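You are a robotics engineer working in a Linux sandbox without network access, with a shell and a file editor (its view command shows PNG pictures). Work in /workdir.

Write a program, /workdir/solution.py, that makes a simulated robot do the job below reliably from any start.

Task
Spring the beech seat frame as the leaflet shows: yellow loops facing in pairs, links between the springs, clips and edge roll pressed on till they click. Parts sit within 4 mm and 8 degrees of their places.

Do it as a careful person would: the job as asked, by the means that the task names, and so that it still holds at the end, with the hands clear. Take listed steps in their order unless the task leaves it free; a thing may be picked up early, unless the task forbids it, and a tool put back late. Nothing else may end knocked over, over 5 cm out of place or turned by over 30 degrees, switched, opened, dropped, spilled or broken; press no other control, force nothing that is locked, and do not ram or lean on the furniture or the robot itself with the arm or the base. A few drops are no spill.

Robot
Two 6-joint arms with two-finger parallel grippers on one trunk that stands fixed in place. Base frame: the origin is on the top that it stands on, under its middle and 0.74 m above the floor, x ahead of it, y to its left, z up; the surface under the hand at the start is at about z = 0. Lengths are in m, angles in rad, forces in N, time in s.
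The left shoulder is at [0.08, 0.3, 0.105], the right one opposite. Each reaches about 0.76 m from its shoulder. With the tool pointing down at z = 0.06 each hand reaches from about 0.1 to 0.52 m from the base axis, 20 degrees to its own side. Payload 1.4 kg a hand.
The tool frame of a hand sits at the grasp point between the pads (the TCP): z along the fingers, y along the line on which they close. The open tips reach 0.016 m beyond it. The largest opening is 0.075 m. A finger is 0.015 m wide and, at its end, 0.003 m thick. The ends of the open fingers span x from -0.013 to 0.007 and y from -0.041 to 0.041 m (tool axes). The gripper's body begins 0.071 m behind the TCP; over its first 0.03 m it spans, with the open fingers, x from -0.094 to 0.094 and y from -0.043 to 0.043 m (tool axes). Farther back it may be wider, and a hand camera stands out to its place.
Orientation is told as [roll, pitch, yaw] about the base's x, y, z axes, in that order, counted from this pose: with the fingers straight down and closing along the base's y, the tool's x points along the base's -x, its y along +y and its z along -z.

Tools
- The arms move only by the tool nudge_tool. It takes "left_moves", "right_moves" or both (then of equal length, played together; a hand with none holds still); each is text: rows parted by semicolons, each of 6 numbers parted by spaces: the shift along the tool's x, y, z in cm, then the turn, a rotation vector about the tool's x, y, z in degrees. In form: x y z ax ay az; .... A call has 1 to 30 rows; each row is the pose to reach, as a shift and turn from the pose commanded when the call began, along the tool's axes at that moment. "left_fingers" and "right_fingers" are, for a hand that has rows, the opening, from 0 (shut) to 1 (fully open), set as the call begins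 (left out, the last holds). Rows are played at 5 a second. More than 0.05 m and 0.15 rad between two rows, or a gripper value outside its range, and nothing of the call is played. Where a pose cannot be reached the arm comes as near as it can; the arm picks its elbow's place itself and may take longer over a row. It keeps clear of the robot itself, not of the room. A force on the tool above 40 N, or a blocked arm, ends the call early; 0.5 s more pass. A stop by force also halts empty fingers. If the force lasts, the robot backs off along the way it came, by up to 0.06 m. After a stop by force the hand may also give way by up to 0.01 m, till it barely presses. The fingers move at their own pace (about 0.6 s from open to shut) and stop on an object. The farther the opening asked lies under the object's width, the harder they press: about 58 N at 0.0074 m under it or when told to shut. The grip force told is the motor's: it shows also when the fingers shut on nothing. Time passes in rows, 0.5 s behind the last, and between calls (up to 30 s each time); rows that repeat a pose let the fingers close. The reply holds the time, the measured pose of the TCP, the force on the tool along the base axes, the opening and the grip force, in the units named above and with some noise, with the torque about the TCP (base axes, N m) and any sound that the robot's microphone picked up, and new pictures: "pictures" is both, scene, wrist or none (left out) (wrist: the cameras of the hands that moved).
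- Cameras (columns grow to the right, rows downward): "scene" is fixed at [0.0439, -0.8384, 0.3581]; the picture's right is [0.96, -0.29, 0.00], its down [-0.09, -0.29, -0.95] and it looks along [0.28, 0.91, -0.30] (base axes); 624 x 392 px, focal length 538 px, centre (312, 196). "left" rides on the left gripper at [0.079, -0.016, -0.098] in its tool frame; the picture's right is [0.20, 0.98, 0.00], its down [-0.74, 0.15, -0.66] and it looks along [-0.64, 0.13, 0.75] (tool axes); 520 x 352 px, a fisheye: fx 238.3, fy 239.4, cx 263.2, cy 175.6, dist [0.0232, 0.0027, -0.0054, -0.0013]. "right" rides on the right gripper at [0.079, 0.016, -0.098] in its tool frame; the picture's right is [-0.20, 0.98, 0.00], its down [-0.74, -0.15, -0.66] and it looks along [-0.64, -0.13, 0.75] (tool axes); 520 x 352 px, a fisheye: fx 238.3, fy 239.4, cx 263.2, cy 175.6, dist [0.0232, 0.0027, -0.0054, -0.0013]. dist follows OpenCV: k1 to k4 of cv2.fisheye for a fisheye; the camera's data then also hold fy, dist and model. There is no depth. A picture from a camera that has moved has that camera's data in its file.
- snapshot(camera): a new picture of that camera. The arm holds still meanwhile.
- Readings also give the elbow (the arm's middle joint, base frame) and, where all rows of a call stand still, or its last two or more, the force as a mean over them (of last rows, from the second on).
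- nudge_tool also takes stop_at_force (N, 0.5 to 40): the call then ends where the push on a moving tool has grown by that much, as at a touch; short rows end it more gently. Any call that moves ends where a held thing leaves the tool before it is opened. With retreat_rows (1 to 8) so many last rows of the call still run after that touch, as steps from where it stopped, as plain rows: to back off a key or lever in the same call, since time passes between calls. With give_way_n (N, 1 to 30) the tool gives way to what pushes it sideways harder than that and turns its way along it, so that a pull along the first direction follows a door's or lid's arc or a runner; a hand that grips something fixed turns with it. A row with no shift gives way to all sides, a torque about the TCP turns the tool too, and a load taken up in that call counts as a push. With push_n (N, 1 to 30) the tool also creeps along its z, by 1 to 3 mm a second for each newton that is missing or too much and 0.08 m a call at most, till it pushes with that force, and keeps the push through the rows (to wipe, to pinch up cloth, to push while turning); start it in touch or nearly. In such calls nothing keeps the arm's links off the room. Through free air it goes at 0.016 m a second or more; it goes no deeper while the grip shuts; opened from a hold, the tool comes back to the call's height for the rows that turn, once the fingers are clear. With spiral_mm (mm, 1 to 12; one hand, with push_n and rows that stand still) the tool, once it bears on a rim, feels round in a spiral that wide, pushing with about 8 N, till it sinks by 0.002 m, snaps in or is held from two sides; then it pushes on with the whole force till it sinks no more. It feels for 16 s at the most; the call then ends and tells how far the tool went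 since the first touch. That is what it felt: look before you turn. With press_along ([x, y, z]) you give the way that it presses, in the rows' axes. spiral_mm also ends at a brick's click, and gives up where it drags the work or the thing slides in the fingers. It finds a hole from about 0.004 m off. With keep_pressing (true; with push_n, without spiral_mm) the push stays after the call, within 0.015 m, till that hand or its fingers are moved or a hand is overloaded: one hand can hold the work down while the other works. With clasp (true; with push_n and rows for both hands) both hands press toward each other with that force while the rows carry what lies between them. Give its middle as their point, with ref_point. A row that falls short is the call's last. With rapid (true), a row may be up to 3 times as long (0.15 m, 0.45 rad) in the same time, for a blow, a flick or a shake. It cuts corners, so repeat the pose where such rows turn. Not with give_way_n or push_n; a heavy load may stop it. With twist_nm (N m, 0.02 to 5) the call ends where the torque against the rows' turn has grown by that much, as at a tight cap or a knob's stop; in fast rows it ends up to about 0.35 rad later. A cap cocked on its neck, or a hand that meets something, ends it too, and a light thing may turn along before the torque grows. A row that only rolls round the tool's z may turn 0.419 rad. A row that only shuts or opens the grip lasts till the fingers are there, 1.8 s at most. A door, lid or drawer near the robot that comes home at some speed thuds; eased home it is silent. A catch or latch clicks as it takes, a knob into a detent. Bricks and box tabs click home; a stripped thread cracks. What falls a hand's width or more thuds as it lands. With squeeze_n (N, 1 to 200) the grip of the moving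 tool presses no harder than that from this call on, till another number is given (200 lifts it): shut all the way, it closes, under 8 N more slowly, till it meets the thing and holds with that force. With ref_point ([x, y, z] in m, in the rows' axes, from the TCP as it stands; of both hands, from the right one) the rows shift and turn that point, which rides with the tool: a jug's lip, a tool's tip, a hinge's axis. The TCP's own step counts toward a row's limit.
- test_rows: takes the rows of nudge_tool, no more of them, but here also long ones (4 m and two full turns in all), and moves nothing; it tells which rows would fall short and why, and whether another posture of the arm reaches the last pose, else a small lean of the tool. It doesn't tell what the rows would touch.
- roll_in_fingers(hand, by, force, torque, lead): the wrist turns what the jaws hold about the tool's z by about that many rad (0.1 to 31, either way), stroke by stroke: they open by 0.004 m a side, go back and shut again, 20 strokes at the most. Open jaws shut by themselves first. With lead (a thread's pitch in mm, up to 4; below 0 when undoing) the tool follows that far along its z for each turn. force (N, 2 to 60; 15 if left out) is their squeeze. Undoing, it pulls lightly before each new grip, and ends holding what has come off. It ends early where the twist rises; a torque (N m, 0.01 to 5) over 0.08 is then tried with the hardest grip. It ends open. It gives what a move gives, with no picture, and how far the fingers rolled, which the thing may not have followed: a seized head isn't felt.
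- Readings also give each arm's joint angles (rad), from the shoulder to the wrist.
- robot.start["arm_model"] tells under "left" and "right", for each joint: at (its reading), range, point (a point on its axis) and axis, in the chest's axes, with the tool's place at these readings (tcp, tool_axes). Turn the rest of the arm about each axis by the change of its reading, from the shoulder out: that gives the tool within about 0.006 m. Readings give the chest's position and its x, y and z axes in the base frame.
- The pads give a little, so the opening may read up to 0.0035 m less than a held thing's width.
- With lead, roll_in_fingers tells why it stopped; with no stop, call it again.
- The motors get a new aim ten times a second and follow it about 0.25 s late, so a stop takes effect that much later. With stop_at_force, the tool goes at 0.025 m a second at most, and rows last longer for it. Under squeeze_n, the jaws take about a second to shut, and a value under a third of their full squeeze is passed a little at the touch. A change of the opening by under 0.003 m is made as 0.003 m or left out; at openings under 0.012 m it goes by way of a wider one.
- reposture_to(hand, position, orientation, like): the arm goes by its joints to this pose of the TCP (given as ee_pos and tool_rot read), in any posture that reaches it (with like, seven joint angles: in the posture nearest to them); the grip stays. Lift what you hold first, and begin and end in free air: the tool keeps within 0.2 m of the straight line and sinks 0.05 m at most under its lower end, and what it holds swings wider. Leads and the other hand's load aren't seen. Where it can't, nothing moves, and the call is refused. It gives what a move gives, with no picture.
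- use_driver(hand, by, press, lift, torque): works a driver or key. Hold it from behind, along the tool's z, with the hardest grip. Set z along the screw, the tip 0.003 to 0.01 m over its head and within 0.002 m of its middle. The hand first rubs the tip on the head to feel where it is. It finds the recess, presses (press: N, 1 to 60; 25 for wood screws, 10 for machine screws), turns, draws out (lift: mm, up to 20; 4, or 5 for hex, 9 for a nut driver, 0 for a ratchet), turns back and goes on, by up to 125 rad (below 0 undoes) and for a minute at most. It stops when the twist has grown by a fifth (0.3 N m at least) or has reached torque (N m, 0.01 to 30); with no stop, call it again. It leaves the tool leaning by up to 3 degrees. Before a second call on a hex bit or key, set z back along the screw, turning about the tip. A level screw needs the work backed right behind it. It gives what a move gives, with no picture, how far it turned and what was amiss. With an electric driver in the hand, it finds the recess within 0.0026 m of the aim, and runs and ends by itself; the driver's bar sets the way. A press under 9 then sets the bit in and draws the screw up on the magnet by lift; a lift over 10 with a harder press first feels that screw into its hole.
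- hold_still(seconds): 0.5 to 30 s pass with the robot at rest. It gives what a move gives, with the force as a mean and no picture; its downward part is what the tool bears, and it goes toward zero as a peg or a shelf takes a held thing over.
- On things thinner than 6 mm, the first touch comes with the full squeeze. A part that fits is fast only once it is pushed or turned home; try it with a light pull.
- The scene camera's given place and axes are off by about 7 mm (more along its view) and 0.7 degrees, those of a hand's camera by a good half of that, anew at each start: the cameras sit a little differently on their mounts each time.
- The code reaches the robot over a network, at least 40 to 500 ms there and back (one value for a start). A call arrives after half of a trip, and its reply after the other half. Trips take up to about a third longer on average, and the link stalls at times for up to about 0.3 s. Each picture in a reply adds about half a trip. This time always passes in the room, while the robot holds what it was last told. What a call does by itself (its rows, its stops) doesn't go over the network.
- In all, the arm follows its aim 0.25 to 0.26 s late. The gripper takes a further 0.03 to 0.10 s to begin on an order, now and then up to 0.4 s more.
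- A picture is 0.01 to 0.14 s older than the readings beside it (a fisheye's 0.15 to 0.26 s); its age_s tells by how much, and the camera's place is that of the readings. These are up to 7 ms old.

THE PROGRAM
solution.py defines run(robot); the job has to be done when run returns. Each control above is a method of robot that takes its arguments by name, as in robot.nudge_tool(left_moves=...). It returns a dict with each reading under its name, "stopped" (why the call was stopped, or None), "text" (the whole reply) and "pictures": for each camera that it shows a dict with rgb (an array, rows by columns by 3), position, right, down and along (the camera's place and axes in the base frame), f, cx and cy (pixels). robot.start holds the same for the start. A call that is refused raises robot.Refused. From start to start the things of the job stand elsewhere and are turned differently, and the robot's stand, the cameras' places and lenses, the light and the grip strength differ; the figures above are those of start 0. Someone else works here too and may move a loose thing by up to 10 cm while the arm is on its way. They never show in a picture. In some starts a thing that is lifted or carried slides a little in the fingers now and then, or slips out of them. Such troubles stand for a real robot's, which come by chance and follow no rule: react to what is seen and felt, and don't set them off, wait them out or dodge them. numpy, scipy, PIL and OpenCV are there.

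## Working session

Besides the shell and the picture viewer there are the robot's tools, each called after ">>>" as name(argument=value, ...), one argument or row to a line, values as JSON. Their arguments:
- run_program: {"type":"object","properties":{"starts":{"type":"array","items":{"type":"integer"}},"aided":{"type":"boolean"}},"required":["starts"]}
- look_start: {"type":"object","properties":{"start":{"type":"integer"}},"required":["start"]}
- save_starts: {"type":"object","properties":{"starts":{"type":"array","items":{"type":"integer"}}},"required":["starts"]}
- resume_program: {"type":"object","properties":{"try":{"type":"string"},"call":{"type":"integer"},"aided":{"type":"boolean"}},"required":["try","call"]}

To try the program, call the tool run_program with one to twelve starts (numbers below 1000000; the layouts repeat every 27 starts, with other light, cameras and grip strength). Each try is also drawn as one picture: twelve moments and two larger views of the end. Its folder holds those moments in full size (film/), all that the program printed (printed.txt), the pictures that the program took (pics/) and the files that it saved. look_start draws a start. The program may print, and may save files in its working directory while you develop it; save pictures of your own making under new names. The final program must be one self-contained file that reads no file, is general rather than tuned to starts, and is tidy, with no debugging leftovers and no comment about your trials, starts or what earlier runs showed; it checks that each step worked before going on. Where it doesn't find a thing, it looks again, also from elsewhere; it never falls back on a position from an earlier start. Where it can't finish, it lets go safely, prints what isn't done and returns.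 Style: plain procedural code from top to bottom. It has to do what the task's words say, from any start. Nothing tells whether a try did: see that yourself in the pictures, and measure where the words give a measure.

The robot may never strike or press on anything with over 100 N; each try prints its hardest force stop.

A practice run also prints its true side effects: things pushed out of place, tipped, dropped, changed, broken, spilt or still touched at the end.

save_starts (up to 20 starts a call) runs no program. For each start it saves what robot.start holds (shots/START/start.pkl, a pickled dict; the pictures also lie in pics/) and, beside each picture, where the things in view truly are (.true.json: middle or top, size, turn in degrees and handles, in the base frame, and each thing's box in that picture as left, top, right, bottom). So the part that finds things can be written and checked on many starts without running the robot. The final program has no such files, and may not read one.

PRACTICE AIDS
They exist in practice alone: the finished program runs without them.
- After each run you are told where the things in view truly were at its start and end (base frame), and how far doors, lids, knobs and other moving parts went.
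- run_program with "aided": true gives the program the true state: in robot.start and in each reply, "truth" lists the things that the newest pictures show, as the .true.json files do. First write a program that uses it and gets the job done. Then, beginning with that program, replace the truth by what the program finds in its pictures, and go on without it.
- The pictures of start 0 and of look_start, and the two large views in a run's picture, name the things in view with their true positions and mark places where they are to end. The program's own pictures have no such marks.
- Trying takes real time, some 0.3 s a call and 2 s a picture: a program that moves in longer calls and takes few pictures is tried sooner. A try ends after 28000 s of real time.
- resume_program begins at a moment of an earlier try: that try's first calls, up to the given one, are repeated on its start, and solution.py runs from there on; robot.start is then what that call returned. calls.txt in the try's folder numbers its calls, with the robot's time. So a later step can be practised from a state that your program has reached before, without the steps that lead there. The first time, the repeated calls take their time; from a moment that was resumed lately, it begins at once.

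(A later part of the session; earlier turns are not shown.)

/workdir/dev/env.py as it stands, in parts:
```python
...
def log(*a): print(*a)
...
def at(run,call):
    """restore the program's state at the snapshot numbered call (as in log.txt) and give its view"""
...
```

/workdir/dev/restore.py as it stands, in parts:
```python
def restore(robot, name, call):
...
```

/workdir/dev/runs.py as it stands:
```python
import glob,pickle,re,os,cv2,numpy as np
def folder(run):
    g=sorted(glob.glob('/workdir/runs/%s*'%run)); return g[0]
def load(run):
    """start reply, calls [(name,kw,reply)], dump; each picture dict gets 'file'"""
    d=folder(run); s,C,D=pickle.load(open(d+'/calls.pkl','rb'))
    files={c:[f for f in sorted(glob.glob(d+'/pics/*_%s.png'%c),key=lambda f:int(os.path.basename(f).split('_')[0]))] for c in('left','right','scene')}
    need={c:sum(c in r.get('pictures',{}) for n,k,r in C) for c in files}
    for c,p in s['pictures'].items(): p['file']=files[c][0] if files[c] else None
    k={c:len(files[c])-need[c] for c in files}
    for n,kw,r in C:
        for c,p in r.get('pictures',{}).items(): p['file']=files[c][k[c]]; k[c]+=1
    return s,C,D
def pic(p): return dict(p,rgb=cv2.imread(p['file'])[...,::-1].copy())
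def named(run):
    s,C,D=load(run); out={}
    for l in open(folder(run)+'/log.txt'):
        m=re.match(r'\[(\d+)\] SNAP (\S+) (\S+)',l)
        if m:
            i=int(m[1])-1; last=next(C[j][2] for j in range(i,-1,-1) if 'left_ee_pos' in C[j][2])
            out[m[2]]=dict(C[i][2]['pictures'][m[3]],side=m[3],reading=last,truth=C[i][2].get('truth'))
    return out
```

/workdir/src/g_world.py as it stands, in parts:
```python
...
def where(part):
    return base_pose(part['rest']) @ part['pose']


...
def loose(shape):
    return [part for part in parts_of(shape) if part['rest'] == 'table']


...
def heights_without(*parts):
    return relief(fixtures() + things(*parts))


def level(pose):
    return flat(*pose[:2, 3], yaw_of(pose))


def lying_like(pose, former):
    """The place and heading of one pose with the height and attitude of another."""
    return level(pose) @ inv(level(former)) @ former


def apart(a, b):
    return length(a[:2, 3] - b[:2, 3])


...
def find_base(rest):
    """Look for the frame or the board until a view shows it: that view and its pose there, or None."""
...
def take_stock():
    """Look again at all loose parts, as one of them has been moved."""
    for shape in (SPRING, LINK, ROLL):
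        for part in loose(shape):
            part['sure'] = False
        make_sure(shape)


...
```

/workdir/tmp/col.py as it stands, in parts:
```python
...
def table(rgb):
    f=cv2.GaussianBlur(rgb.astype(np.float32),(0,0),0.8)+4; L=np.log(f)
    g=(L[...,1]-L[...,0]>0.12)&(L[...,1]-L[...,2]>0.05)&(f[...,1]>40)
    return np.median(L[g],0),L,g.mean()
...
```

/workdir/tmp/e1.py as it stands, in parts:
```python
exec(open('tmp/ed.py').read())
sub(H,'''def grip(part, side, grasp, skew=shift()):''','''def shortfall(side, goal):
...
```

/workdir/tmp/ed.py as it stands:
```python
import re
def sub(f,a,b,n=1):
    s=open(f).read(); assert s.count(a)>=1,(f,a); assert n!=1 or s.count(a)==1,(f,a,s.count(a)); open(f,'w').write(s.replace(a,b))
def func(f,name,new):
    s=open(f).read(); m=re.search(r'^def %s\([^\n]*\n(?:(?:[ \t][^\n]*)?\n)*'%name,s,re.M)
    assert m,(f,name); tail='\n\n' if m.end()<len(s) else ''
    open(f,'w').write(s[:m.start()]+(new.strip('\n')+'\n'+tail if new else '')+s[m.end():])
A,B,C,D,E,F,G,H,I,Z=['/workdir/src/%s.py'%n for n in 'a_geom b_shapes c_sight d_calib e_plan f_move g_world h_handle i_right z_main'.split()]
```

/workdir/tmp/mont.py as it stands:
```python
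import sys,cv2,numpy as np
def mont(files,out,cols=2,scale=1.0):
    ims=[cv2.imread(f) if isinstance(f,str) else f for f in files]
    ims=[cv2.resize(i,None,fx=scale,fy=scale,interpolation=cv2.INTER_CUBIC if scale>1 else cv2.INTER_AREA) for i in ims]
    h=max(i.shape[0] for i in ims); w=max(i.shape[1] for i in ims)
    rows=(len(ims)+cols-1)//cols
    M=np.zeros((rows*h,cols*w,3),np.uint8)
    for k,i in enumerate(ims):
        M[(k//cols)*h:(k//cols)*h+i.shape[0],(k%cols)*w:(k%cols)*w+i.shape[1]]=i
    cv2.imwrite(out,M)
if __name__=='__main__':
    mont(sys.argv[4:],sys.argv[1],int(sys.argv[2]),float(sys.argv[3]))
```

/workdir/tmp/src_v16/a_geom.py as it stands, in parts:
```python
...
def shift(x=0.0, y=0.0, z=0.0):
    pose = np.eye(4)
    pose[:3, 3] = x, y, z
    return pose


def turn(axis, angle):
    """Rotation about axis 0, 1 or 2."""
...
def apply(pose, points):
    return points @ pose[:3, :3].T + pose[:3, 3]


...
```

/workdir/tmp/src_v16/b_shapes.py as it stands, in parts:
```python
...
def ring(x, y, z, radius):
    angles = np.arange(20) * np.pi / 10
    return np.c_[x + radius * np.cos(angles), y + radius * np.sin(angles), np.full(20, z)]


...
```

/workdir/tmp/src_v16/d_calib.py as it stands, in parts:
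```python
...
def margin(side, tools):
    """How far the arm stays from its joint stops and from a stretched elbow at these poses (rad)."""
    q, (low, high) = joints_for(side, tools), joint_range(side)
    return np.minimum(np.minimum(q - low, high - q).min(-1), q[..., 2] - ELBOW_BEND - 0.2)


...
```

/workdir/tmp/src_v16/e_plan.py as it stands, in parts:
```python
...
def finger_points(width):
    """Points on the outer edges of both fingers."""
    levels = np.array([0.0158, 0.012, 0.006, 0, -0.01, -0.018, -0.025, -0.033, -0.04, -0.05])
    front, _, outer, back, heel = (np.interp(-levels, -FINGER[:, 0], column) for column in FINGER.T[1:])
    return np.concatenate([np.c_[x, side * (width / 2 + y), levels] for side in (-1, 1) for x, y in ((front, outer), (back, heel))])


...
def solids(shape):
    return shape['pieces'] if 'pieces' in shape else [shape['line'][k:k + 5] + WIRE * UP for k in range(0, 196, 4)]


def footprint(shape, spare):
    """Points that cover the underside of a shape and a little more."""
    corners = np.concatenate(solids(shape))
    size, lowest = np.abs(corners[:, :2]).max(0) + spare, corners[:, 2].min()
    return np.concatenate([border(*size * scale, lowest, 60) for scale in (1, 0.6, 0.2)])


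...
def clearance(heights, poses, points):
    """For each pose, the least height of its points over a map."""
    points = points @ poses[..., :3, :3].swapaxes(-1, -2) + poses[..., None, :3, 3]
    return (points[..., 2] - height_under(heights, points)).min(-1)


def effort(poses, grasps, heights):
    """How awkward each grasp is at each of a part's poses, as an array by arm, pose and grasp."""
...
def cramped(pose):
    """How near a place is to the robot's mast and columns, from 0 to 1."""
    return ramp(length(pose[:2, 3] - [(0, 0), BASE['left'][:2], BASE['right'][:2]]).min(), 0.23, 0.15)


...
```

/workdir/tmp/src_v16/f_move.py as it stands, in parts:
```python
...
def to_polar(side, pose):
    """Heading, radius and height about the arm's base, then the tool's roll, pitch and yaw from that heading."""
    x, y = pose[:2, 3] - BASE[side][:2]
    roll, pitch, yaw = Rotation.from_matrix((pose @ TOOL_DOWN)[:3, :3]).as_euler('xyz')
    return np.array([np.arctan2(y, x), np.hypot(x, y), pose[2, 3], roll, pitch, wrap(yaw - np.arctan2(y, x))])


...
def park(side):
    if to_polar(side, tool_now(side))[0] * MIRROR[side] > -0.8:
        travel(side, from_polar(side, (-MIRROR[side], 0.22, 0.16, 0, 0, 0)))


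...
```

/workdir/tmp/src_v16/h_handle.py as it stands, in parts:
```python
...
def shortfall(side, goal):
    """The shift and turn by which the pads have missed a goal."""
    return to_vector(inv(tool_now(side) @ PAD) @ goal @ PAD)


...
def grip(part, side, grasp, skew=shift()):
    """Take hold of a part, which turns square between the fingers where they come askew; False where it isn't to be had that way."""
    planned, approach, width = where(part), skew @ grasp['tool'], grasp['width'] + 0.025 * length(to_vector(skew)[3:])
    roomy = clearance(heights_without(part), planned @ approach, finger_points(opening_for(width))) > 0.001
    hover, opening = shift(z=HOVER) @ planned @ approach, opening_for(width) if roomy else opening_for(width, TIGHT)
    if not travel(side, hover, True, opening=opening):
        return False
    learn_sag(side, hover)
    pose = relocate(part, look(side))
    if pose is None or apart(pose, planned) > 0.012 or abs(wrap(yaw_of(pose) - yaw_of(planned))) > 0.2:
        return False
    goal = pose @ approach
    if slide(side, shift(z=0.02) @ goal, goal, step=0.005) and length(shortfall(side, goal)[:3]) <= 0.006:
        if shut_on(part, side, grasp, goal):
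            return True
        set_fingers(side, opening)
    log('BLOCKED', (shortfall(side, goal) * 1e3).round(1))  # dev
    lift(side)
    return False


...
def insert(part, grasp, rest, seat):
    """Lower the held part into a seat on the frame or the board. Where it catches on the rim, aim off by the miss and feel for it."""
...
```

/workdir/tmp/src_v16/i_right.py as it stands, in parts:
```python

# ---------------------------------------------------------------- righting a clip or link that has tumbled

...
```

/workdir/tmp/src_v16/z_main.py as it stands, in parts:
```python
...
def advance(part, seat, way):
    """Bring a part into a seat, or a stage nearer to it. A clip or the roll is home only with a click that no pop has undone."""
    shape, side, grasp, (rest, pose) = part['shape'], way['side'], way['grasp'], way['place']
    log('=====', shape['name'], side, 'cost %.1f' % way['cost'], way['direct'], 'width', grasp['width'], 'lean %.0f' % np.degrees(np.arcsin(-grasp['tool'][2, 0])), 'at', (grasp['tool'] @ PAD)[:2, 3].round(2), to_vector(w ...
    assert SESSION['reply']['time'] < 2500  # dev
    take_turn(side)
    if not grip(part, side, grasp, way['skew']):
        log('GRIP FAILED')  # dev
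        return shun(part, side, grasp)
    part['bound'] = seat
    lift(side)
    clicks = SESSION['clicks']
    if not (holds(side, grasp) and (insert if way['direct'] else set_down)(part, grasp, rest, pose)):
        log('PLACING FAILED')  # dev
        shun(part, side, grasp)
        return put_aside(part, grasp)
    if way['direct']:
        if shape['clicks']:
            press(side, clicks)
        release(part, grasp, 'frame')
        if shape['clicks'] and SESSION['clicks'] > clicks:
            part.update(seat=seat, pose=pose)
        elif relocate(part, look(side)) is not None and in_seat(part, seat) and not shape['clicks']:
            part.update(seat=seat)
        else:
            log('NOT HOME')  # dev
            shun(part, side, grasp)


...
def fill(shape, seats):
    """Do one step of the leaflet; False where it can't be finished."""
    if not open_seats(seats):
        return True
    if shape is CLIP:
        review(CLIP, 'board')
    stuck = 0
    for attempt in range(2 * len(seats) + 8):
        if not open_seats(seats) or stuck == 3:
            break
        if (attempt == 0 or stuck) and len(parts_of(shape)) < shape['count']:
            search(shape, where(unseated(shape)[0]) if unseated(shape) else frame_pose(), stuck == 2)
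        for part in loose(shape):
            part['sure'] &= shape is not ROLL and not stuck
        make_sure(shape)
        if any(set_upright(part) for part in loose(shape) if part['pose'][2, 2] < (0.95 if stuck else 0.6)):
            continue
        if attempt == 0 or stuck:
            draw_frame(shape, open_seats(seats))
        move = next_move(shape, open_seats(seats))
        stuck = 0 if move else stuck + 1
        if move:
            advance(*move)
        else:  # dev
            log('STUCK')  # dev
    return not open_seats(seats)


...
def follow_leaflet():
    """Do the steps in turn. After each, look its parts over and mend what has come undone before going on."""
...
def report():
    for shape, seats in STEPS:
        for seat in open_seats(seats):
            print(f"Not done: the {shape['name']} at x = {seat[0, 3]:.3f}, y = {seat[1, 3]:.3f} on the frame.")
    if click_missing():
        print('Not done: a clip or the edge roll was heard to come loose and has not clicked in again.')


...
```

View /workdir/tmp/m.png

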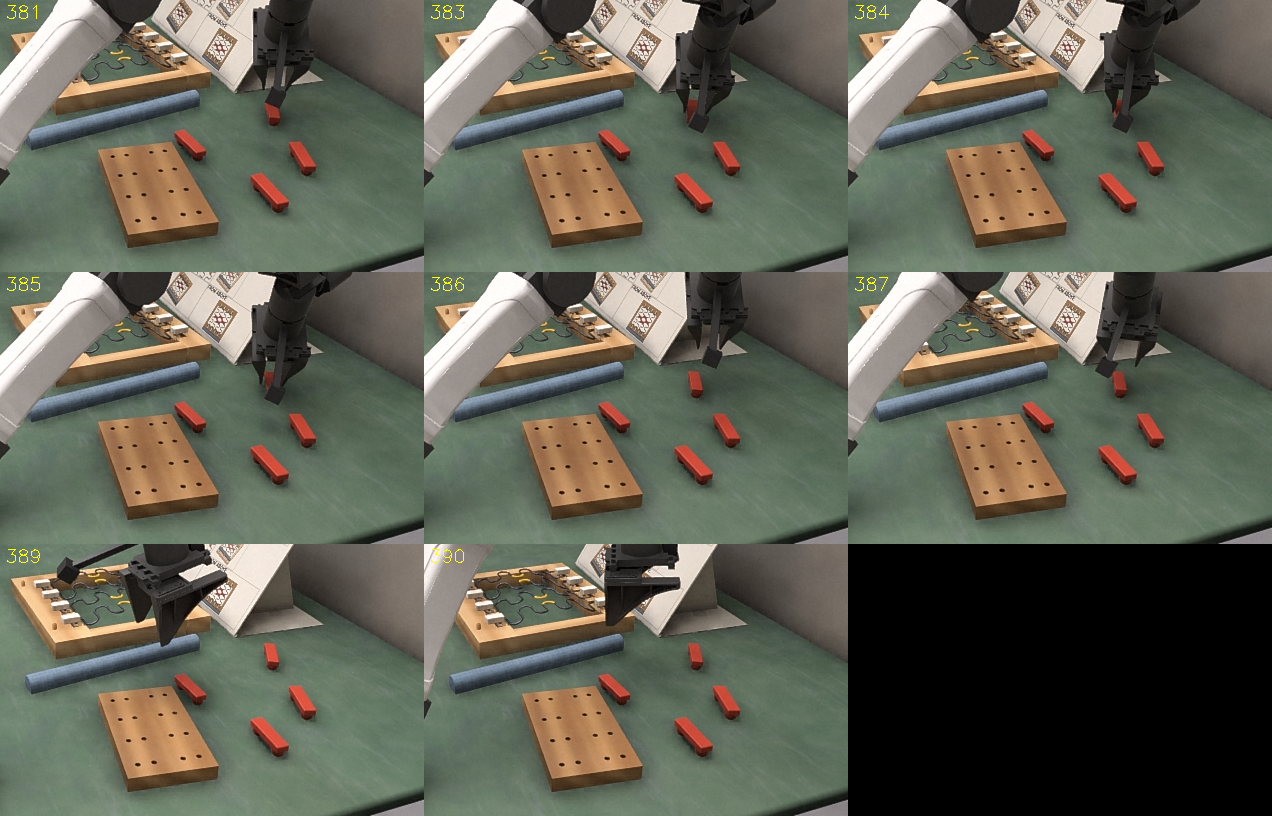

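```bash
cd /workdir; python3 - <<'EOF'
import cv2,glob,numpy as np,sys
sys.path.insert(0,'dev')
import runs
s,C,D=runs.load('056_start229')
o=lambda i: runs.pic(C[i-1][2]['pictures']['right'])['rgb'][...,::-1]
ims=[o(329),cv2.imread('runs/057_start229/pics/380_right.png'),o(340),cv2.imread('runs/057_start229/pics/390_right.png')]
cv2.imwrite('tmp/m.png',np.vstack([np.hstack(ims[:2]),np.hstack(ims[2:])]))
print(C[329][1]); print(C[331][1]); print(C[329][2]['text'][:600])
EOF
```

```text
{'right_fingers': np.float64(0.4266666666666667), 'right_moves': '-0.1311 -0.0397 -0.1540 0.2554 -0.2791 -0.0987; -2.9996 -1.7237 -0.0038 -0.4655 -6.9066 0.0655; -6.3081 -3.6965 0.0908 -0.3337 -14.3315 0.0044; -7.8542 -3.6389 0.2364 -3.0312 -19.0814 0.1893; -9.9807 -4.0716 0.3763 -4.4380 -25.0612 0.1910; -12.2715 -4.5629 0.5031 -5.5526 -31.3073 0.0633; -13.3547 -5.5476 3.6656 -5.5477 -31.3028 0.0622; -14.4443 -6.5388 6.8242 -5.5431 -31.2986 0.0611; -14.5256 -6.1308 7.7310 -6.1559 -29.7556 0.7031; -14.3607 -6.8744 6.0477 -4.9935 -32.5974 -0.5000; -14.5032 -6.2546 7.4597 -5.9759 -30.2201 0.5126; -14.3867 -6.7767 6.2766 -5.1578 -32.2167 -0.3335; -14.4873 -6.3365 7.2785 -5.8541 -30.5291 0.3846; -14.4067 -6.6980 6.4594 -5.2877 -31.9113 -0.2011; -14.4707 -6.4178 7.0970 -5.7308 -30.8374 0.2558; -14.4443 -6.5388 6.8242 -5.5431 -31.2986 0.0611'}
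{'right_moves': '0.4224 0.2872 1.1832 -0.5776 1.4808 0.5668; -0.2755 -0.4783 -0.1012 0.1414 -1.4579 -1.3298; 0.6983 0.0619 2.0513 -0.8052 1.5980 0.2068; -0.0255 -0.7335 0.7649 -0.0788 -1.3443 -1.6864; 1.1001 -0.0863 2.9082 -0.9193 1.6564 0.0269; 0.5193 -0.7928 1.6181 -0.0790 -1.3446 -1.6863; 1.6281 -0.1570 3.7539 -0.9199 1.6560 0.0271; 1.0530 -0.8619 2.4697 -0.0791 -1.3449 -1.6862; 1.8922 -0.1922 4.1768 -0.9201 1.6558 0.0272; 1.1141 -0.8137 2.5998 -0.1460 -1.1221 -1.5542; 1.7631 -0.2965 3.9245 -0.8011 1.2017 -0.2233; 1.2167 -0.7328 2.8158 -0.2561 -0.7499 -1.3354; 1.6776 -0.3652 3.7556 -0.7203 0.8997 -0.3916; 1.2994 -0.6673 2.9880 -0.3430 -0.4514 -1.1615; 1.5927 -0.4334 3.5861 -0.6384 0.5983 -0.5609; 1.4662 -0.5345 3.3307 -0.5135 0.1475 -0.8167'}
time: 924.0
left_ee_pos: [0.1848, 0.478, 0.1616]
left_tool_rot: [-0.013, 0.012, 0.949]
left_force: [0.3, -0.8, -0.5]
left_torque: [0.04, -0.06, 0.0]
left_grip_width: 0.0408
left_grip_force: 0.0
left_joint angles: [-0.967, -0.023, 0.0, 1.703, 1.471, 1.559, -0.016]
left_elbow: [0.068, 0.3119, 0.3689]
right_ee_pos: [0.5863, -0.1531, 0.0566]
right_tool_rot: [0.087, -0.541, 1.002]
right_force: [8.2, 1.0, 2.3]
right_torque: [0.0, 0.07, 0.02]
right_grip_width: 0.032
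right_grip_force: 0.1
right_joint angles: [0.19, 1.1, 0.0, 0.443, 1.271, 1.124, -0.761]
right_elbow: [0.3109, -0.2522, 0.2249]
right joi
```

View /workdir/tmp/m.png

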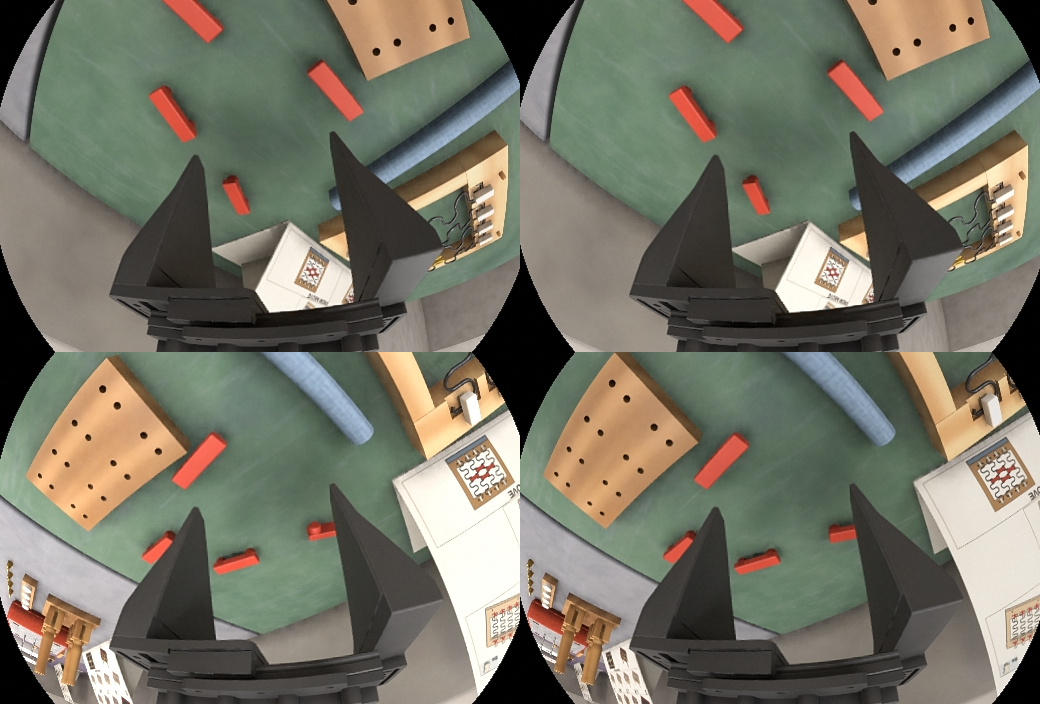

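```bash
cd /workdir; cat dev/restore.py; python3 - <<'EOF'
exec(open('tmp/ed.py').read())
sub(H,'''    goal = pose @ approach
    if slide(side, shift(z=0.02)''','''    goal = pose @ approach
    if abs(shortfall(side, goal)[1]) > 0.0025:
        log('SETTLE', round(shortfall(side, goal)[1] * 1e3, 1))  # dev
        slide(side, shift(z=HOVER) @ goal)
    if slide(side, shift(z=0.02)''')
sub(G,'''    """Look again at all loose parts, as one of them has been moved."""
''','''    """Look again at the board and at all loose parts, as one of them may have been moved."""
    log('STOCK')  # dev
    find_base('board')
''')
sub(Z,'''        log('GRIP FAILED')  # dev
        return shun''','''        log('GRIP FAILED')  # dev
        if part['shunned'].any() and part['sure']:
            take_stock()
        return shun''')
sub(I,"righting a clip or link that has tumbled","parts that have tumbled or lie out of reach")
open(I,'a').write('''

def pokers():
    """Ways to hold the shut fingers with their tips just over a spot on the table."""
    tools = [turn(2, yaw) @ turn(1, -lean) @ TOOL_DOWN @ shift(z=-0.016) for yaw in np.arange(0, 6, 0.5) for lean in np.arange(-0.6, 1, 0.2)]
    return [dict(tool=shift(z=0.005 - apply(tool, finger_points(0))[:, 2].min()) @ tool, width=0, penalty=1 + tool[2, 2]) for tool in tools]


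def shove(part):
    """Push a part that can't be grasped where it lies a little way into easier reach; False where there is no call or no room for it."""
    shape, pose, heights = part['shape'], where(part), heights_without(part)
    ways, grasps, corners = ring(0, 0, 0, 1), pokers(), apply(pose, np.concatenate(solids(shape)))
    middle = corners.mean(0) * (1, 1, 0)
    starts = [shift(*middle - way * (np.max((middle - corners) @ way) + 0.02)) for way in ways]
    ends, places = [shift(*middle + 0.04 * way) for way in ways], np.array([shift(*0.05 * way) @ pose for way in ways])
    costs = effort(starts, grasps, heights_without()) + effort([shift(*middle)], grasps, heights) + effort(ends, grasps, heights)
    costs += NEVER * np.c_[clearance(np.maximum(heights, WORLD['unknown']), places, footprint(shape, 0.005)) < -0.012]
    costs += [[[60 * abs(apart(end, shift(*BASE[side])) - 0.33) + 5 * cramped(end)] for end in ends] for side in SIDES]
    arm, k, n = np.unravel_index(np.argmin(costs), costs.shape)
    side, tool = SIDES[arm], grasps[n]['tool']
    log('SHOVE', shape['name'], side, 'cost %.1f' % costs.min(), ways[k].round(2), tool[2, 2].round(2), middle.round(3))  # dev
    if costs.min() > NEVER or effort([pose], part['grasps'], heights).min() < NEVER:
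        return False
    take_turn(side)
    if travel(side, shift(z=HOVER) @ starts[k] @ tool, True, opening=0):
        slide(side, starts[k] @ tool, ends[k] @ tool, step=0.005, fade=(0,))
        lift(side)
    part.update(pose=places[k], sure=False, fallen='lies' in shape)
    return True
''')
sub(Z,'''        else:  # dev
            log('STUCK')  # dev
''','''        elif stuck == 2 and any(shove(part) for part in loose(shape)):
            stuck = 1
        else:  # dev
            log('STUCK')  # dev
''')
EOF
cat > tmp/h9.py <<'EOF'
exec(open('/workdir/dev/env.py').read())
v=at('056_start229',508)
take_turn=lambda s:None
def travel(side,goal,*a,**k): print('travel',side,to_polar(side,goal).round(2),margin(side,goal)); return True
def slide(side,*g,**k): print('slide',[x[:3,3].round(3) for x in g],[margin(side,x).round(2) for x in g])
lift=lambda s:None
for p in loose(LINK):
    t=time.time(); print(p['pose'][:3,3],shove(p),time.time()-t)
EOF
python3 tmp/h9.py
```

```text
def restore(robot, name, call):
    import pickle
    s, C, D = pickle.load(open('/workdir/runs/%s/calls.pkl' % name, 'rb'))
    i, (B, A, P, b) = [x for x in D['views'] if x[0] <= call][-1]
    SH = {S['name']: S for S in (SPRING, CLIP, LINK, ROLL)}
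    BELIEF.update(B); WORLD.update(board=b, unknown=D['unknown'])
    seats = [x for _, ss in STEPS for x in ss]
    for p in P:
        part = add_part(SH[p['shape']], p['pose'], p['rest'], p['sure'], p['fallen'])
        for k in ('seat', 'bound'):
            if k in p: part[k] = next(x for x in seats if np.allclose(x, p[k], atol=1e-3))
        if 'gripped' in p: part['gripped'] = p['gripped']
    for h in SIDES: ARMS[h].update(A[h])
    SESSION['robot'] = robot
    note(robot.start)
    SESSION['clicks'] = sum('seat' in p and p['shape']['clicks'] for p in PARTS)
    for h in SIDES: anchor(h)
SHOVE link right cost 3.1 [-0. -1.  0.] -1.0 [ 0.43 -0.18  0.  ]Traceback (most recent call last):
  File "/workdir/tmp/h9.py", line 8, in <module>
    t=time.time(); print(p['pose'][:3,3],shove(p),time.time()-t)
                                         ~~~~~^^^
  File "/workdir/src/i_right.py", line 127, in shove
    if costs.min() > NEVER or effort([pose], part['grasps'], heights).min() < NEVER:
                                             ~~~~^^^^^^^^^^
KeyError: 'grasps'
```

```bash
cd /workdir; python3 - <<'EOF'
exec(open('tmp/ed.py').read())
func(I,'pokers','''def pokes():
    """Ways to hold the shut fingers with their tips just over a spot on the table."""
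    tools = [turn(2, yaw) @ turn(1, -lean) @ TOOL_DOWN @ shift(z=-0.016)
             for yaw in np.arange(0, 6, 0.5) for lean in np.arange(-0.6, 1, 0.2)]
    return [dict(tool=shift(z=0.005 - apply(tool, finger_points(0))[:, 2].min()) @ tool, width=0, penalty=1 + tool[2, 2])
            for tool in tools]
''')
func(I,'shove','''def shove(part):
    """Push a part that can't be grasped where it lies a little way into easier reach; False where there is no need or no room."""
    shape, pose, heights = part['shape'], where(part), heights_without(part)
    ways, grasps, corners = ring(0, 0, 0, 1), pokes(), apply(pose, np.concatenate(solids(shape)))
    middle = corners.mean(0) * (1, 1, 0)
    starts = [shift(*middle - way * (np.max((middle - corners) @ way) + 0.02)) for way in ways]
    ends, places = [shift(*middle + 0.04 * way) for way in ways], np.array([shift(*0.05 * way) @ level(pose) for way in ways])
    costs = effort(starts, grasps, heights_without()) + effort([shift(*middle)], grasps, heights) + effort(ends, grasps, heights)
    costs += NEVER * np.c_[clearance(np.maximum(heights, WORLD['unknown']), places, footprint(shape, 0.005) * (1, 1, 0)) < 0]
    costs += [[[60 * abs(apart(end, shift(*BASE[side])) - 0.33) + 5 * cramped(end)] for end in ends] for side in SIDES]
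    arm, k, n = np.unravel_index(np.argmin(costs), costs.shape)
    side, tool = SIDES[arm], grasps[n]['tool']
    log('SHOVE', shape['name'], side, 'cost %.1f' % costs.min(), ways[k].round(2), tool[2, 2].round(2), middle.round(3))  # dev
    if costs.min() > NEVER or effort([pose], part['grasps'], heights).min() < NEVER:
        return False
    take_turn(side)
    if travel(side, shift(z=HOVER) @ starts[k] @ tool, True, opening=0):
        slide(side, starts[k] @ tool, ends[k] @ tool, step=0.005, fade=(0,))
        lift(side)
    part.update(pose=lying_like(places[k], pose), sure=False, fallen='lies' in shape)
    return True
''')
EOF
sed -i 's/^for p in loose(LINK):/for p in loose(LINK):\n    p["grasps"]=grasps_of(LINK)/' tmp/h9.py; python3 tmp/h9.py; cat build.sh; ls dev; grep -l "restore(" dev/*.py tmp/*.py | head
```

```text
SHOVE link right cost 3.1 [-0. -1.  0.] -1.0 [ 0.43 -0.18  0.  ]
[ 0.43 -0.18  0.  ] False 0.3419480323791504
SHOVE link right cost 13.8 [-0.81  0.59  0.  ] -0.83 [ 0.61 -0.13  0.  ]
travel right [ 0.26  0.58  0.06  0.   -0.6   0.24] 0.33820568096507103
slide [array([ 0.62, -0.15,  0.02]), array([ 0.57, -0.11,  0.02])] [np.float64(0.48), np.float64(0.88)]
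[ 0.6  -0.12  0.01] True 0.3468630313873291
#!/bin/sh
# dev build; arguments are extra dev snippets put before the recorder
cd /workdir; cat src/*.py "$@" dev/rec.py > solution.py; python3 -m py_compile solution.py
baretest.py
cam.py
dropexp.py
droptest.py
droptest2.py
droptest3.py
env.py
exp1.py
exp_wrist.py
fake.py
ik.py
kin.py
layouts.pkl
lib0.py
move_mc.py
onlyroll.py
plan_mc.py
pulltest.py
rec.py
restore.py
runs.py
tumble.py
worlds.pkl
worlds.py
dev/pulltest.py
dev/restore.py
```

```bash
cd /workdir; cat dev/rec.py | head -60; cat dev/pulltest.py | head -30; python3 - <<'EOF'
exec(open('/workdir/dev/env.py').read())
v=at('056_start229',440); print(v['call'],[(p['shape']['name'],p['rest'],'seat' in p) for p in PARTS])
EOF
```

```text
# ---- dev recorder (never part of the final program)
import pickle as _pk, builtins as _bi, traceback as _tb, copy as _cp
_LOG = open('log.txt', 'w')
DUMP = dict(views=[])
def log(*a):
    with np.printoptions(precision=4, suppress=True, linewidth=200):
        _bi.print('[%d]' % len(_CALLS), *a, file=_LOG, flush=True)
_CALLS = []
def _strip(r):
    r = dict(r)
    r['pictures'] = {c: {k: v for k, v in p.items() if k != 'rgb'} for c, p in r.get('pictures', {}).items()}
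    return r
def _state():
    return _cp.deepcopy((BELIEF, ARMS_light(), [{k: v for k, v in dict(p, shape=p['shape']['name']).items() if k not in ('grasps', 'shunned')} for p in PARTS], WORLD['board']))
def ARMS_light(): return {s: {k: v for k, v in a.items() if k != 'held'} for s, a in ARMS.items()}
class _Rec:
    def __init__(s, robot):
        s._r = robot; s.start = robot.start; s.Refused = robot.Refused
    def __getattr__(s, name):
        def call(**kw):
            if name == 'snapshot': DUMP['views'].append((len(_CALLS) + 1, _state()))
            try:
                r = getattr(s._r, name)(**kw)
            except s._r.Refused as e:
                _CALLS.append((name, kw, {'refused': str(e)})); log('REFUSED', name, e); raise
            _CALLS.append((name, kw, _strip(r)))
            if name != 'snapshot':
                extra = [l for l in r['text'].split('\n') if not l.startswith(('time', 'left_', 'right_', 'chest', 'left joints', 'right joints'))]
                if extra or r.get('stopped'): log('TEXT', extra, r.get('stopped'))
            return r
        return call
_inner_run = run
def run(robot):
    rec = _Rec(robot)
    try:
        _inner_run(rec)
    except Exception:
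        log(_tb.format_exc()); _bi.print('CRASH', _tb.format_exc()[-600:])
    finally:
        DUMP['end'] = _state(); DUMP['unknown'] = WORLD['unknown']
        if 'cal' in DUMP: del DUMP['cal']
        _pk.dump((_strip(robot.start), _CALLS, DUMP), open('calls.pkl', 'wb'))

def run(robot):
    restore(robot, '033_start76', 236)
    part = next(p for p in PARTS if p['shape'] is CLIP and p['rest'] == 'frame' and 'seat' not in p)
    seat = part['bound']
    for k in range(2):
        way = route(part, heights_without(part), seat)
        side, grasp = way['side'], way['grasp']
        print('grip', grip(part, side, grasp))
        lift(side)
        if k == 0:
            lift(side, 0.02)
        print('z', where(part)[2, 3], SESSION['clicks'])
        print('insert', insert(part, grasp, *way['place']))
        n = SESSION['clicks']
        press(side, n)
        release(part, grasp, 'frame')
        print('clicks', n, SESSION['clicks'])
        relocate(part, look(side))
440 [('spring', 'frame', True), ('spring', 'frame', True), ('spring', 'frame', True), ('spring', 'frame', True), ('link', 'table', False), ('link', 'frame', True), ('link', 'frame', True), ('edge roll', 'table', False), ('clip', 'frame', True), ('clip', 'frame', True), ('clip', 'frame', True), ('clip', 'frame', True), ('clip', 'frame', True), ('clip', 'frame', True), ('clip', 'frame', True), ('clip', 'frame', True), ('link', 'table', False)]
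```

```bash
cd /workdir; cat > dev/goon.py <<'EOF'

def run(robot):
    restore(robot, '056_start229', 440)
    follow_leaflet()
    for side in SIDES:
        park(side)
    report()
EOF
./build.sh dev/restore.py dev/goon.py
```

```text
(no output)
```

>>> resume_program(
  try="056_start229",
  call=440,
)

```text
start 229: the program ran to its end; ended at 1882 s after 170 calls; force stops 0; side effects: none; picture: runs/058_start229/film.png
truly, at the start (base frame, m): beech seat frame middle [0.39, 0.144, 0.022], turned -87.0 degrees; zigzag spring middle [0.243, 0.443, 0.01], turned -11.0 degrees; zigzag spring middle [0.347, 0.491, 0.01], turned 5.0 degrees; zigzag spring middle [0.425, 0.509, 0.01], turned 1.0 degrees; zigzag spring middle [0.51, 0.475, 0.01], turned -5.0 degrees; spring link middle [0.413, -0.193, 0.01], turned -86.0 degrees; spring link middle [0.551, -0.275, 0.01], turned -107.0 degrees; spring link middle [0.591, -0.144, 0.01], turned -117.0 degrees; spring link middle [0.459, -0.329, 0.01], turned 88.0 degrees; spring clip middle [0.3, -0.201, 0.019], turned -97.0 degrees; spring clip middle [0.294, -0.246, 0.019], turned -97.0 degrees; spring clip middle [0.289, -0.292, 0.019], turned -97.0 degrees; spring clip middle [0.283, -0.338, 0.019], turned -97.0 degrees; spring clip middle [0.356, -0.207, 0.019], turned -97.0 degrees; spring clip middle [0.35, -0.253, 0.019], turned -97.0 degrees; spring clip middle [0.345, -0.299, 0.019], turned -97.0 degrees
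truly, at the end (base frame, m): beech seat frame middle [0.39, 0.144, 0.022], turned -87.0 degrees; zigzag spring middle [0.394, 0.238, 0.038], turned -86.0 degrees; zigzag spring middle [0.402, 0.114, 0.038], turned -87.0 degrees; zigzag spring middle [0.399, 0.176, 0.038], turned 93.0 degrees; zigzag spring middle [0.405, 0.052, 0.038], turned 94.0 degrees; spring link middle [0.376, 0.144, 0.048], turned -86.0 degrees; spring link middle [0.396, 0.207, 0.048], turned 93.0 degrees; spring link middle [0.497, -0.172, 0.009], turned -148.0 degrees; spring link middle [0.403, 0.082, 0.048], turned -87.0 degrees; spring clip middle [0.512, 0.12, 0.031], turned -86.0 degrees; spring clip middle [0.508, 0.182, 0.031], turned -86.0 degrees; spring clip middle [0.292, 0.107, 0.031], turned -87.0 degrees; spring clip middle [0.504, 0.244, 0.031], turned -86.0 degrees; spring clip middle [0.516, 0.059, 0.031], turned -86.0 degrees; spring clip middle [0.284, 0.231, 0.031], turned -86.0 degrees; spring clip middle [0.288, 0.169, 0.031], turned -87.0 degrees
Not done: the link at x = 0.000, y = 0.025 on the frame.
Not done: the edge roll at x = 0.000, y = -0.146 on the frame.
```

```bash
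cd /workdir; grep -v "learn\|RSS\|held\|ALIGN\|CENTRE" runs/058_start229/log.txt | cut -c1-170
```

```text
[2] FIND frame
[4] relocate 0.79 158 [ 0.7 -0.2 -0.4  3.4  3.8 -1.2]
[4] relocate 0.81 96 [ 0.1  0.7 -0.5  2.2  6.5 -8. ]
[4] relocate 0.8 156 [ 2.3 -0.7 -0.5 -0.3  5.  -2.4]
[4] relocate 0.88 82 [ 1.  -0.1 -0.7 -5.1 -1.1  5.7]
[4] FIND frame
[6] relocate 0.82 165 [ 0.1 -0.1 -0.2  0.3  2.2 -1.3]
[6] relocate 0.83 97 [-0.7  0.4 -0.6  3.9 -1.   2.1]
[6] relocate 0.8 157 [-0.1  0.1 -0.2 -0.3  5.7  0.7]
[6] relocate 0.89 83 [ 0.2 -0.   0.  -0.1 -2.4  1.9]
[6] FIND frame
[8] relocate 0.89 34 [-0.2 -0.3  0.1 -4.6  3.9  4.4]
[8] relocate 0.88 30 [-0.2 -0.4 -0.4 -2.4 -1.9 -1.2]
[8] ===== link right cost 4.9 True width 0.018 lean 45 at [ 0. -0.] [ 0.601 -0.128 -2.051] [0.     0.0245] 
[12] track link 0.59 51 3
[12] GRIP FAILED
[17]   sure link [ 0.433 -0.183 -1.47 ] 1 0.81 0.89
[17] SEARCH link [ 0.6007 -0.1275] False
[19]   sure link [ 0.433 -0.183  1.708] 0 0.61 0.71
[21]   sure link [ 0.433 -0.182  1.677] 1 0.85 0.95
[21]   found link [ 0.604 -0.129  1.104] 0.59
[23]   sure link [ 0.433 -0.183  1.712] 1 0.61 0.7
[25]   sure link [ 0.433 -0.183  1.675] 1 0.86 0.95
[25] SEARCH link [ 0.6037 -0.1288] False
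[29]   sure link [ 0.433 -0.183  1.676] 0 0.88 0.97
[29]   found link [ 0.604 -0.129 -2.039] 0.59
[31]   sure link [ 0.433 -0.183 -1.434] 0 0.62 0.72
[33]   sure link [ 0.433 -0.183  1.678] 0 0.88 0.97
[33] SEARCH link [ 0.6036 -0.1294] False
[37]   sure link [ 0.433 -0.183 -1.467] 0 0.85 0.95
[37]   found link [ 0.604 -0.13  -2.036] 0.62
[41]   sure link [ 0.433 -0.183  1.675] 0 0.87 0.96
[41] SEARCH link [ 0.6038 -0.1296] False
[43]   found link [ 0.594 -0.122 -1.617] 0.31
[45]   sure link [ 0.603 -0.125  1.119] 9 0.67 0.8
[45] ===== link right cost 4.9 True width 0.018 lean 45 at [ 0. -0.] [ 0.603 -0.125 -2.022] [0.     0.0245] 
[48] track link 0.63 56 7
[48] tumbled? 0.47
[48] GRIP FAILED
[48] SEARCH link [ 0.6032 -0.1251] True
[58] FALLEN link 1.0 0.97 [ 0.5963 -0.1226  0.0089] [0. 1. 0.] 1.12 1.02 [ 0.5977 -0.1218  0.0058] [0.   1.   0.09]
[58] UPRIGHT link left cost 101.3  [0. 0.] 105 0 [0. 1. 0.]
[58] ===== link right cost 2.3 True width 0.018 lean 35 at [ 0. -0.] [ 0.433 -0.183 -1.466] [ 0.     -0.0245] 
[60] track link 0.92 81 0
[60] tumbled? -0.49
[61] BLOCKED [ 6.   0.2  6.8 -9.2 10.5  4.2]
[62] GRIP FAILED
[62] UPRIGHT link left cost 101.2  [0. 0.] 105 1 [0. 1. 0.]
[62] ===== link right cost 3.2 False width 0.018 lean 5 at [ 0. -0.] [ 0.433 -0.183 -1.468] [ 0.     -0.0245] 
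[64] track link 0.94 89 1
[64] tumbled? -0.10
[64] SETTLE -2.6
[66] BLOCKED [  1.4  -0.3  10.3 -10.3  -0.6  -3.5]
[67] GRIP FAILED
[67] STOCK
[67] FIND board
[69] track board 1.0 183 10
[71]   sure link [ 0.431 -0.184 -1.463] 2 0.7 0.89
[71] SEARCH link [ 0.5963 -0.1226] True
[80] FALLEN link 0.99 0.94 [ 0.5969 -0.1227  0.0089] [0. 1. 0.] 1.11 0.74 [ 0.613  -0.1286  0.0162] [-0.03 -0.5  -0.87]
[82]   sure edge roll [ 0.355 -0.074  0.183] 2 0.9 1.0
[82] UPRIGHT link right cost 101.3  [0. 0.] 105 0 [0. 1. 0.]
[82] ===== link right cost 4.6 False width 0.064 lean 10 at [-0. -0.] [ 0.431 -0.184 -1.463] [ 0.     -0.0245] 
[84] track link 0.9 90 2
[84] tumbled? -0.35
[86] GRIP link right off [-0.6 -0.3  0.   0.3  0.9  0.5] width 0.063
[87] swing 2
[92] UPRIGHT link left cost 101.2  [0. 0.] 105 0 [0. 1. 0.]
[92] ===== link left cost 0.1 True width 0.018 lean 5 at [-0.  0.] [ 0.201  0.091 -1.322] [ 0.     -0.0245] 
[92] swing 7
[99] track link 1.0 86 1
[99] tumbled? -0.16
[101] GRIP link left off [ 0.4  0.2 -0.1  1.4  3.8  0.8] width 0.017
[110] relocate 0.91 80 [ -0.6   1.    0.3 -10.6   7.1   9.2]
[110] UPRIGHT link right cost 101.2  [0. 0.] 105 0 [0. 1. 0.]
[110] STUCK
[110] SEARCH link [ 0.5969 -0.1227] True
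[113] swing 3
[122] FALLEN link 0.98 0.97 [ 0.5961 -0.1236  0.0089] [0. 1. 0.] 1.11 1.02 [ 0.5983 -0.1222  0.0058] [0.01 1.   0.04]
[122] UPRIGHT link left cost 101.3  [0. 0.] 105 1 [0. 1. 0.]
[122] DRAW FRAME 100.19038588736669 left 100.9 [0.04 0.  ]
[122] SHOVE link right cost 13.7 [-0.81  0.59  0.  ] -0.83 [ 0.607 -0.129  0.   ]
[125] SEARCH link [ 0.5557 -0.0942] True
[133] FALLEN link 0.97 1.02 [ 0.5703 -0.0873  0.0089] [0. 1. 0.] 0.46 1.04 [ 0.5704 -0.0874  0.0079] [-0.01  1.    0.02]
[133] UPRIGHT link right cost 101.5  [0. 0.] 105 0 [0. 1. 0.]
[133] DRAW FRAME 100.19038588736669 left 100.9 [0.04 0.  ]
[133] SHOVE link right cost 12.1 [-0.95  0.31  0.  ] -0.83 [ 0.576 -0.098  0.   ]
[136] SEARCH link [ 0.5228 -0.0718] True
[144] FALLEN link 0.99 1.01 [ 0.561  -0.0603  0.0089] [0. 1. 0.] 0.09 1.01 [ 0.5613 -0.0603  0.008 ] [-0.    1.   -0.01]
[144] UPRIGHT link left cost 101.4  [0. 0.] 105 1 [0. 1. 0.]
[144] DRAW FRAME 100.19038588736669 left 100.9 [0.04 0.  ]
[144] SHOVE link right cost 12.1 [-0.81 -0.59  0.  ] -0.83 [ 0.562 -0.072  0.   ]
[147] SEARCH link [ 0.5206 -0.0897] True
[155] FALLEN link 1.0 0.97 [ 0.538  -0.0862  0.0089] [0. 1. 0.] 0.28 0.83 [ 0.5437 -0.0942 -0.0008] [-0.08  0.11  0.99]
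[155] UPRIGHT link right cost 101.2  [0. 0.] 105 1 [0. 1. 0.]
[155] DRAW FRAME 100.19038588736669 left 100.9 [0.04 0.  ]
[155] SHOVE link right cost 10.2 [-0.59 -0.81  0.  ] -0.83 [ 0.541 -0.098  0.   ]
[158] SEARCH link [ 0.5086 -0.1267] True
[166] FALLEN link 1.05 1.04 [ 0.5285 -0.1201  0.0089] [0. 1. 0.] 0.29 1.04 [ 0.5284 -0.1204  0.0077] [-0.02  1.    0.02]
[166] UPRIGHT link left cost 101.4  [0. 0.] 105 0 [0. 1. 0.]
[166] DRAW FRAME 100.19038588736669 left 100.9 [0.04 0.  ]
[166] SHOVE link right cost 8.6 [-0.59 -0.81  0.  ] -0.92 [ 0.532 -0.132  0.   ]
```

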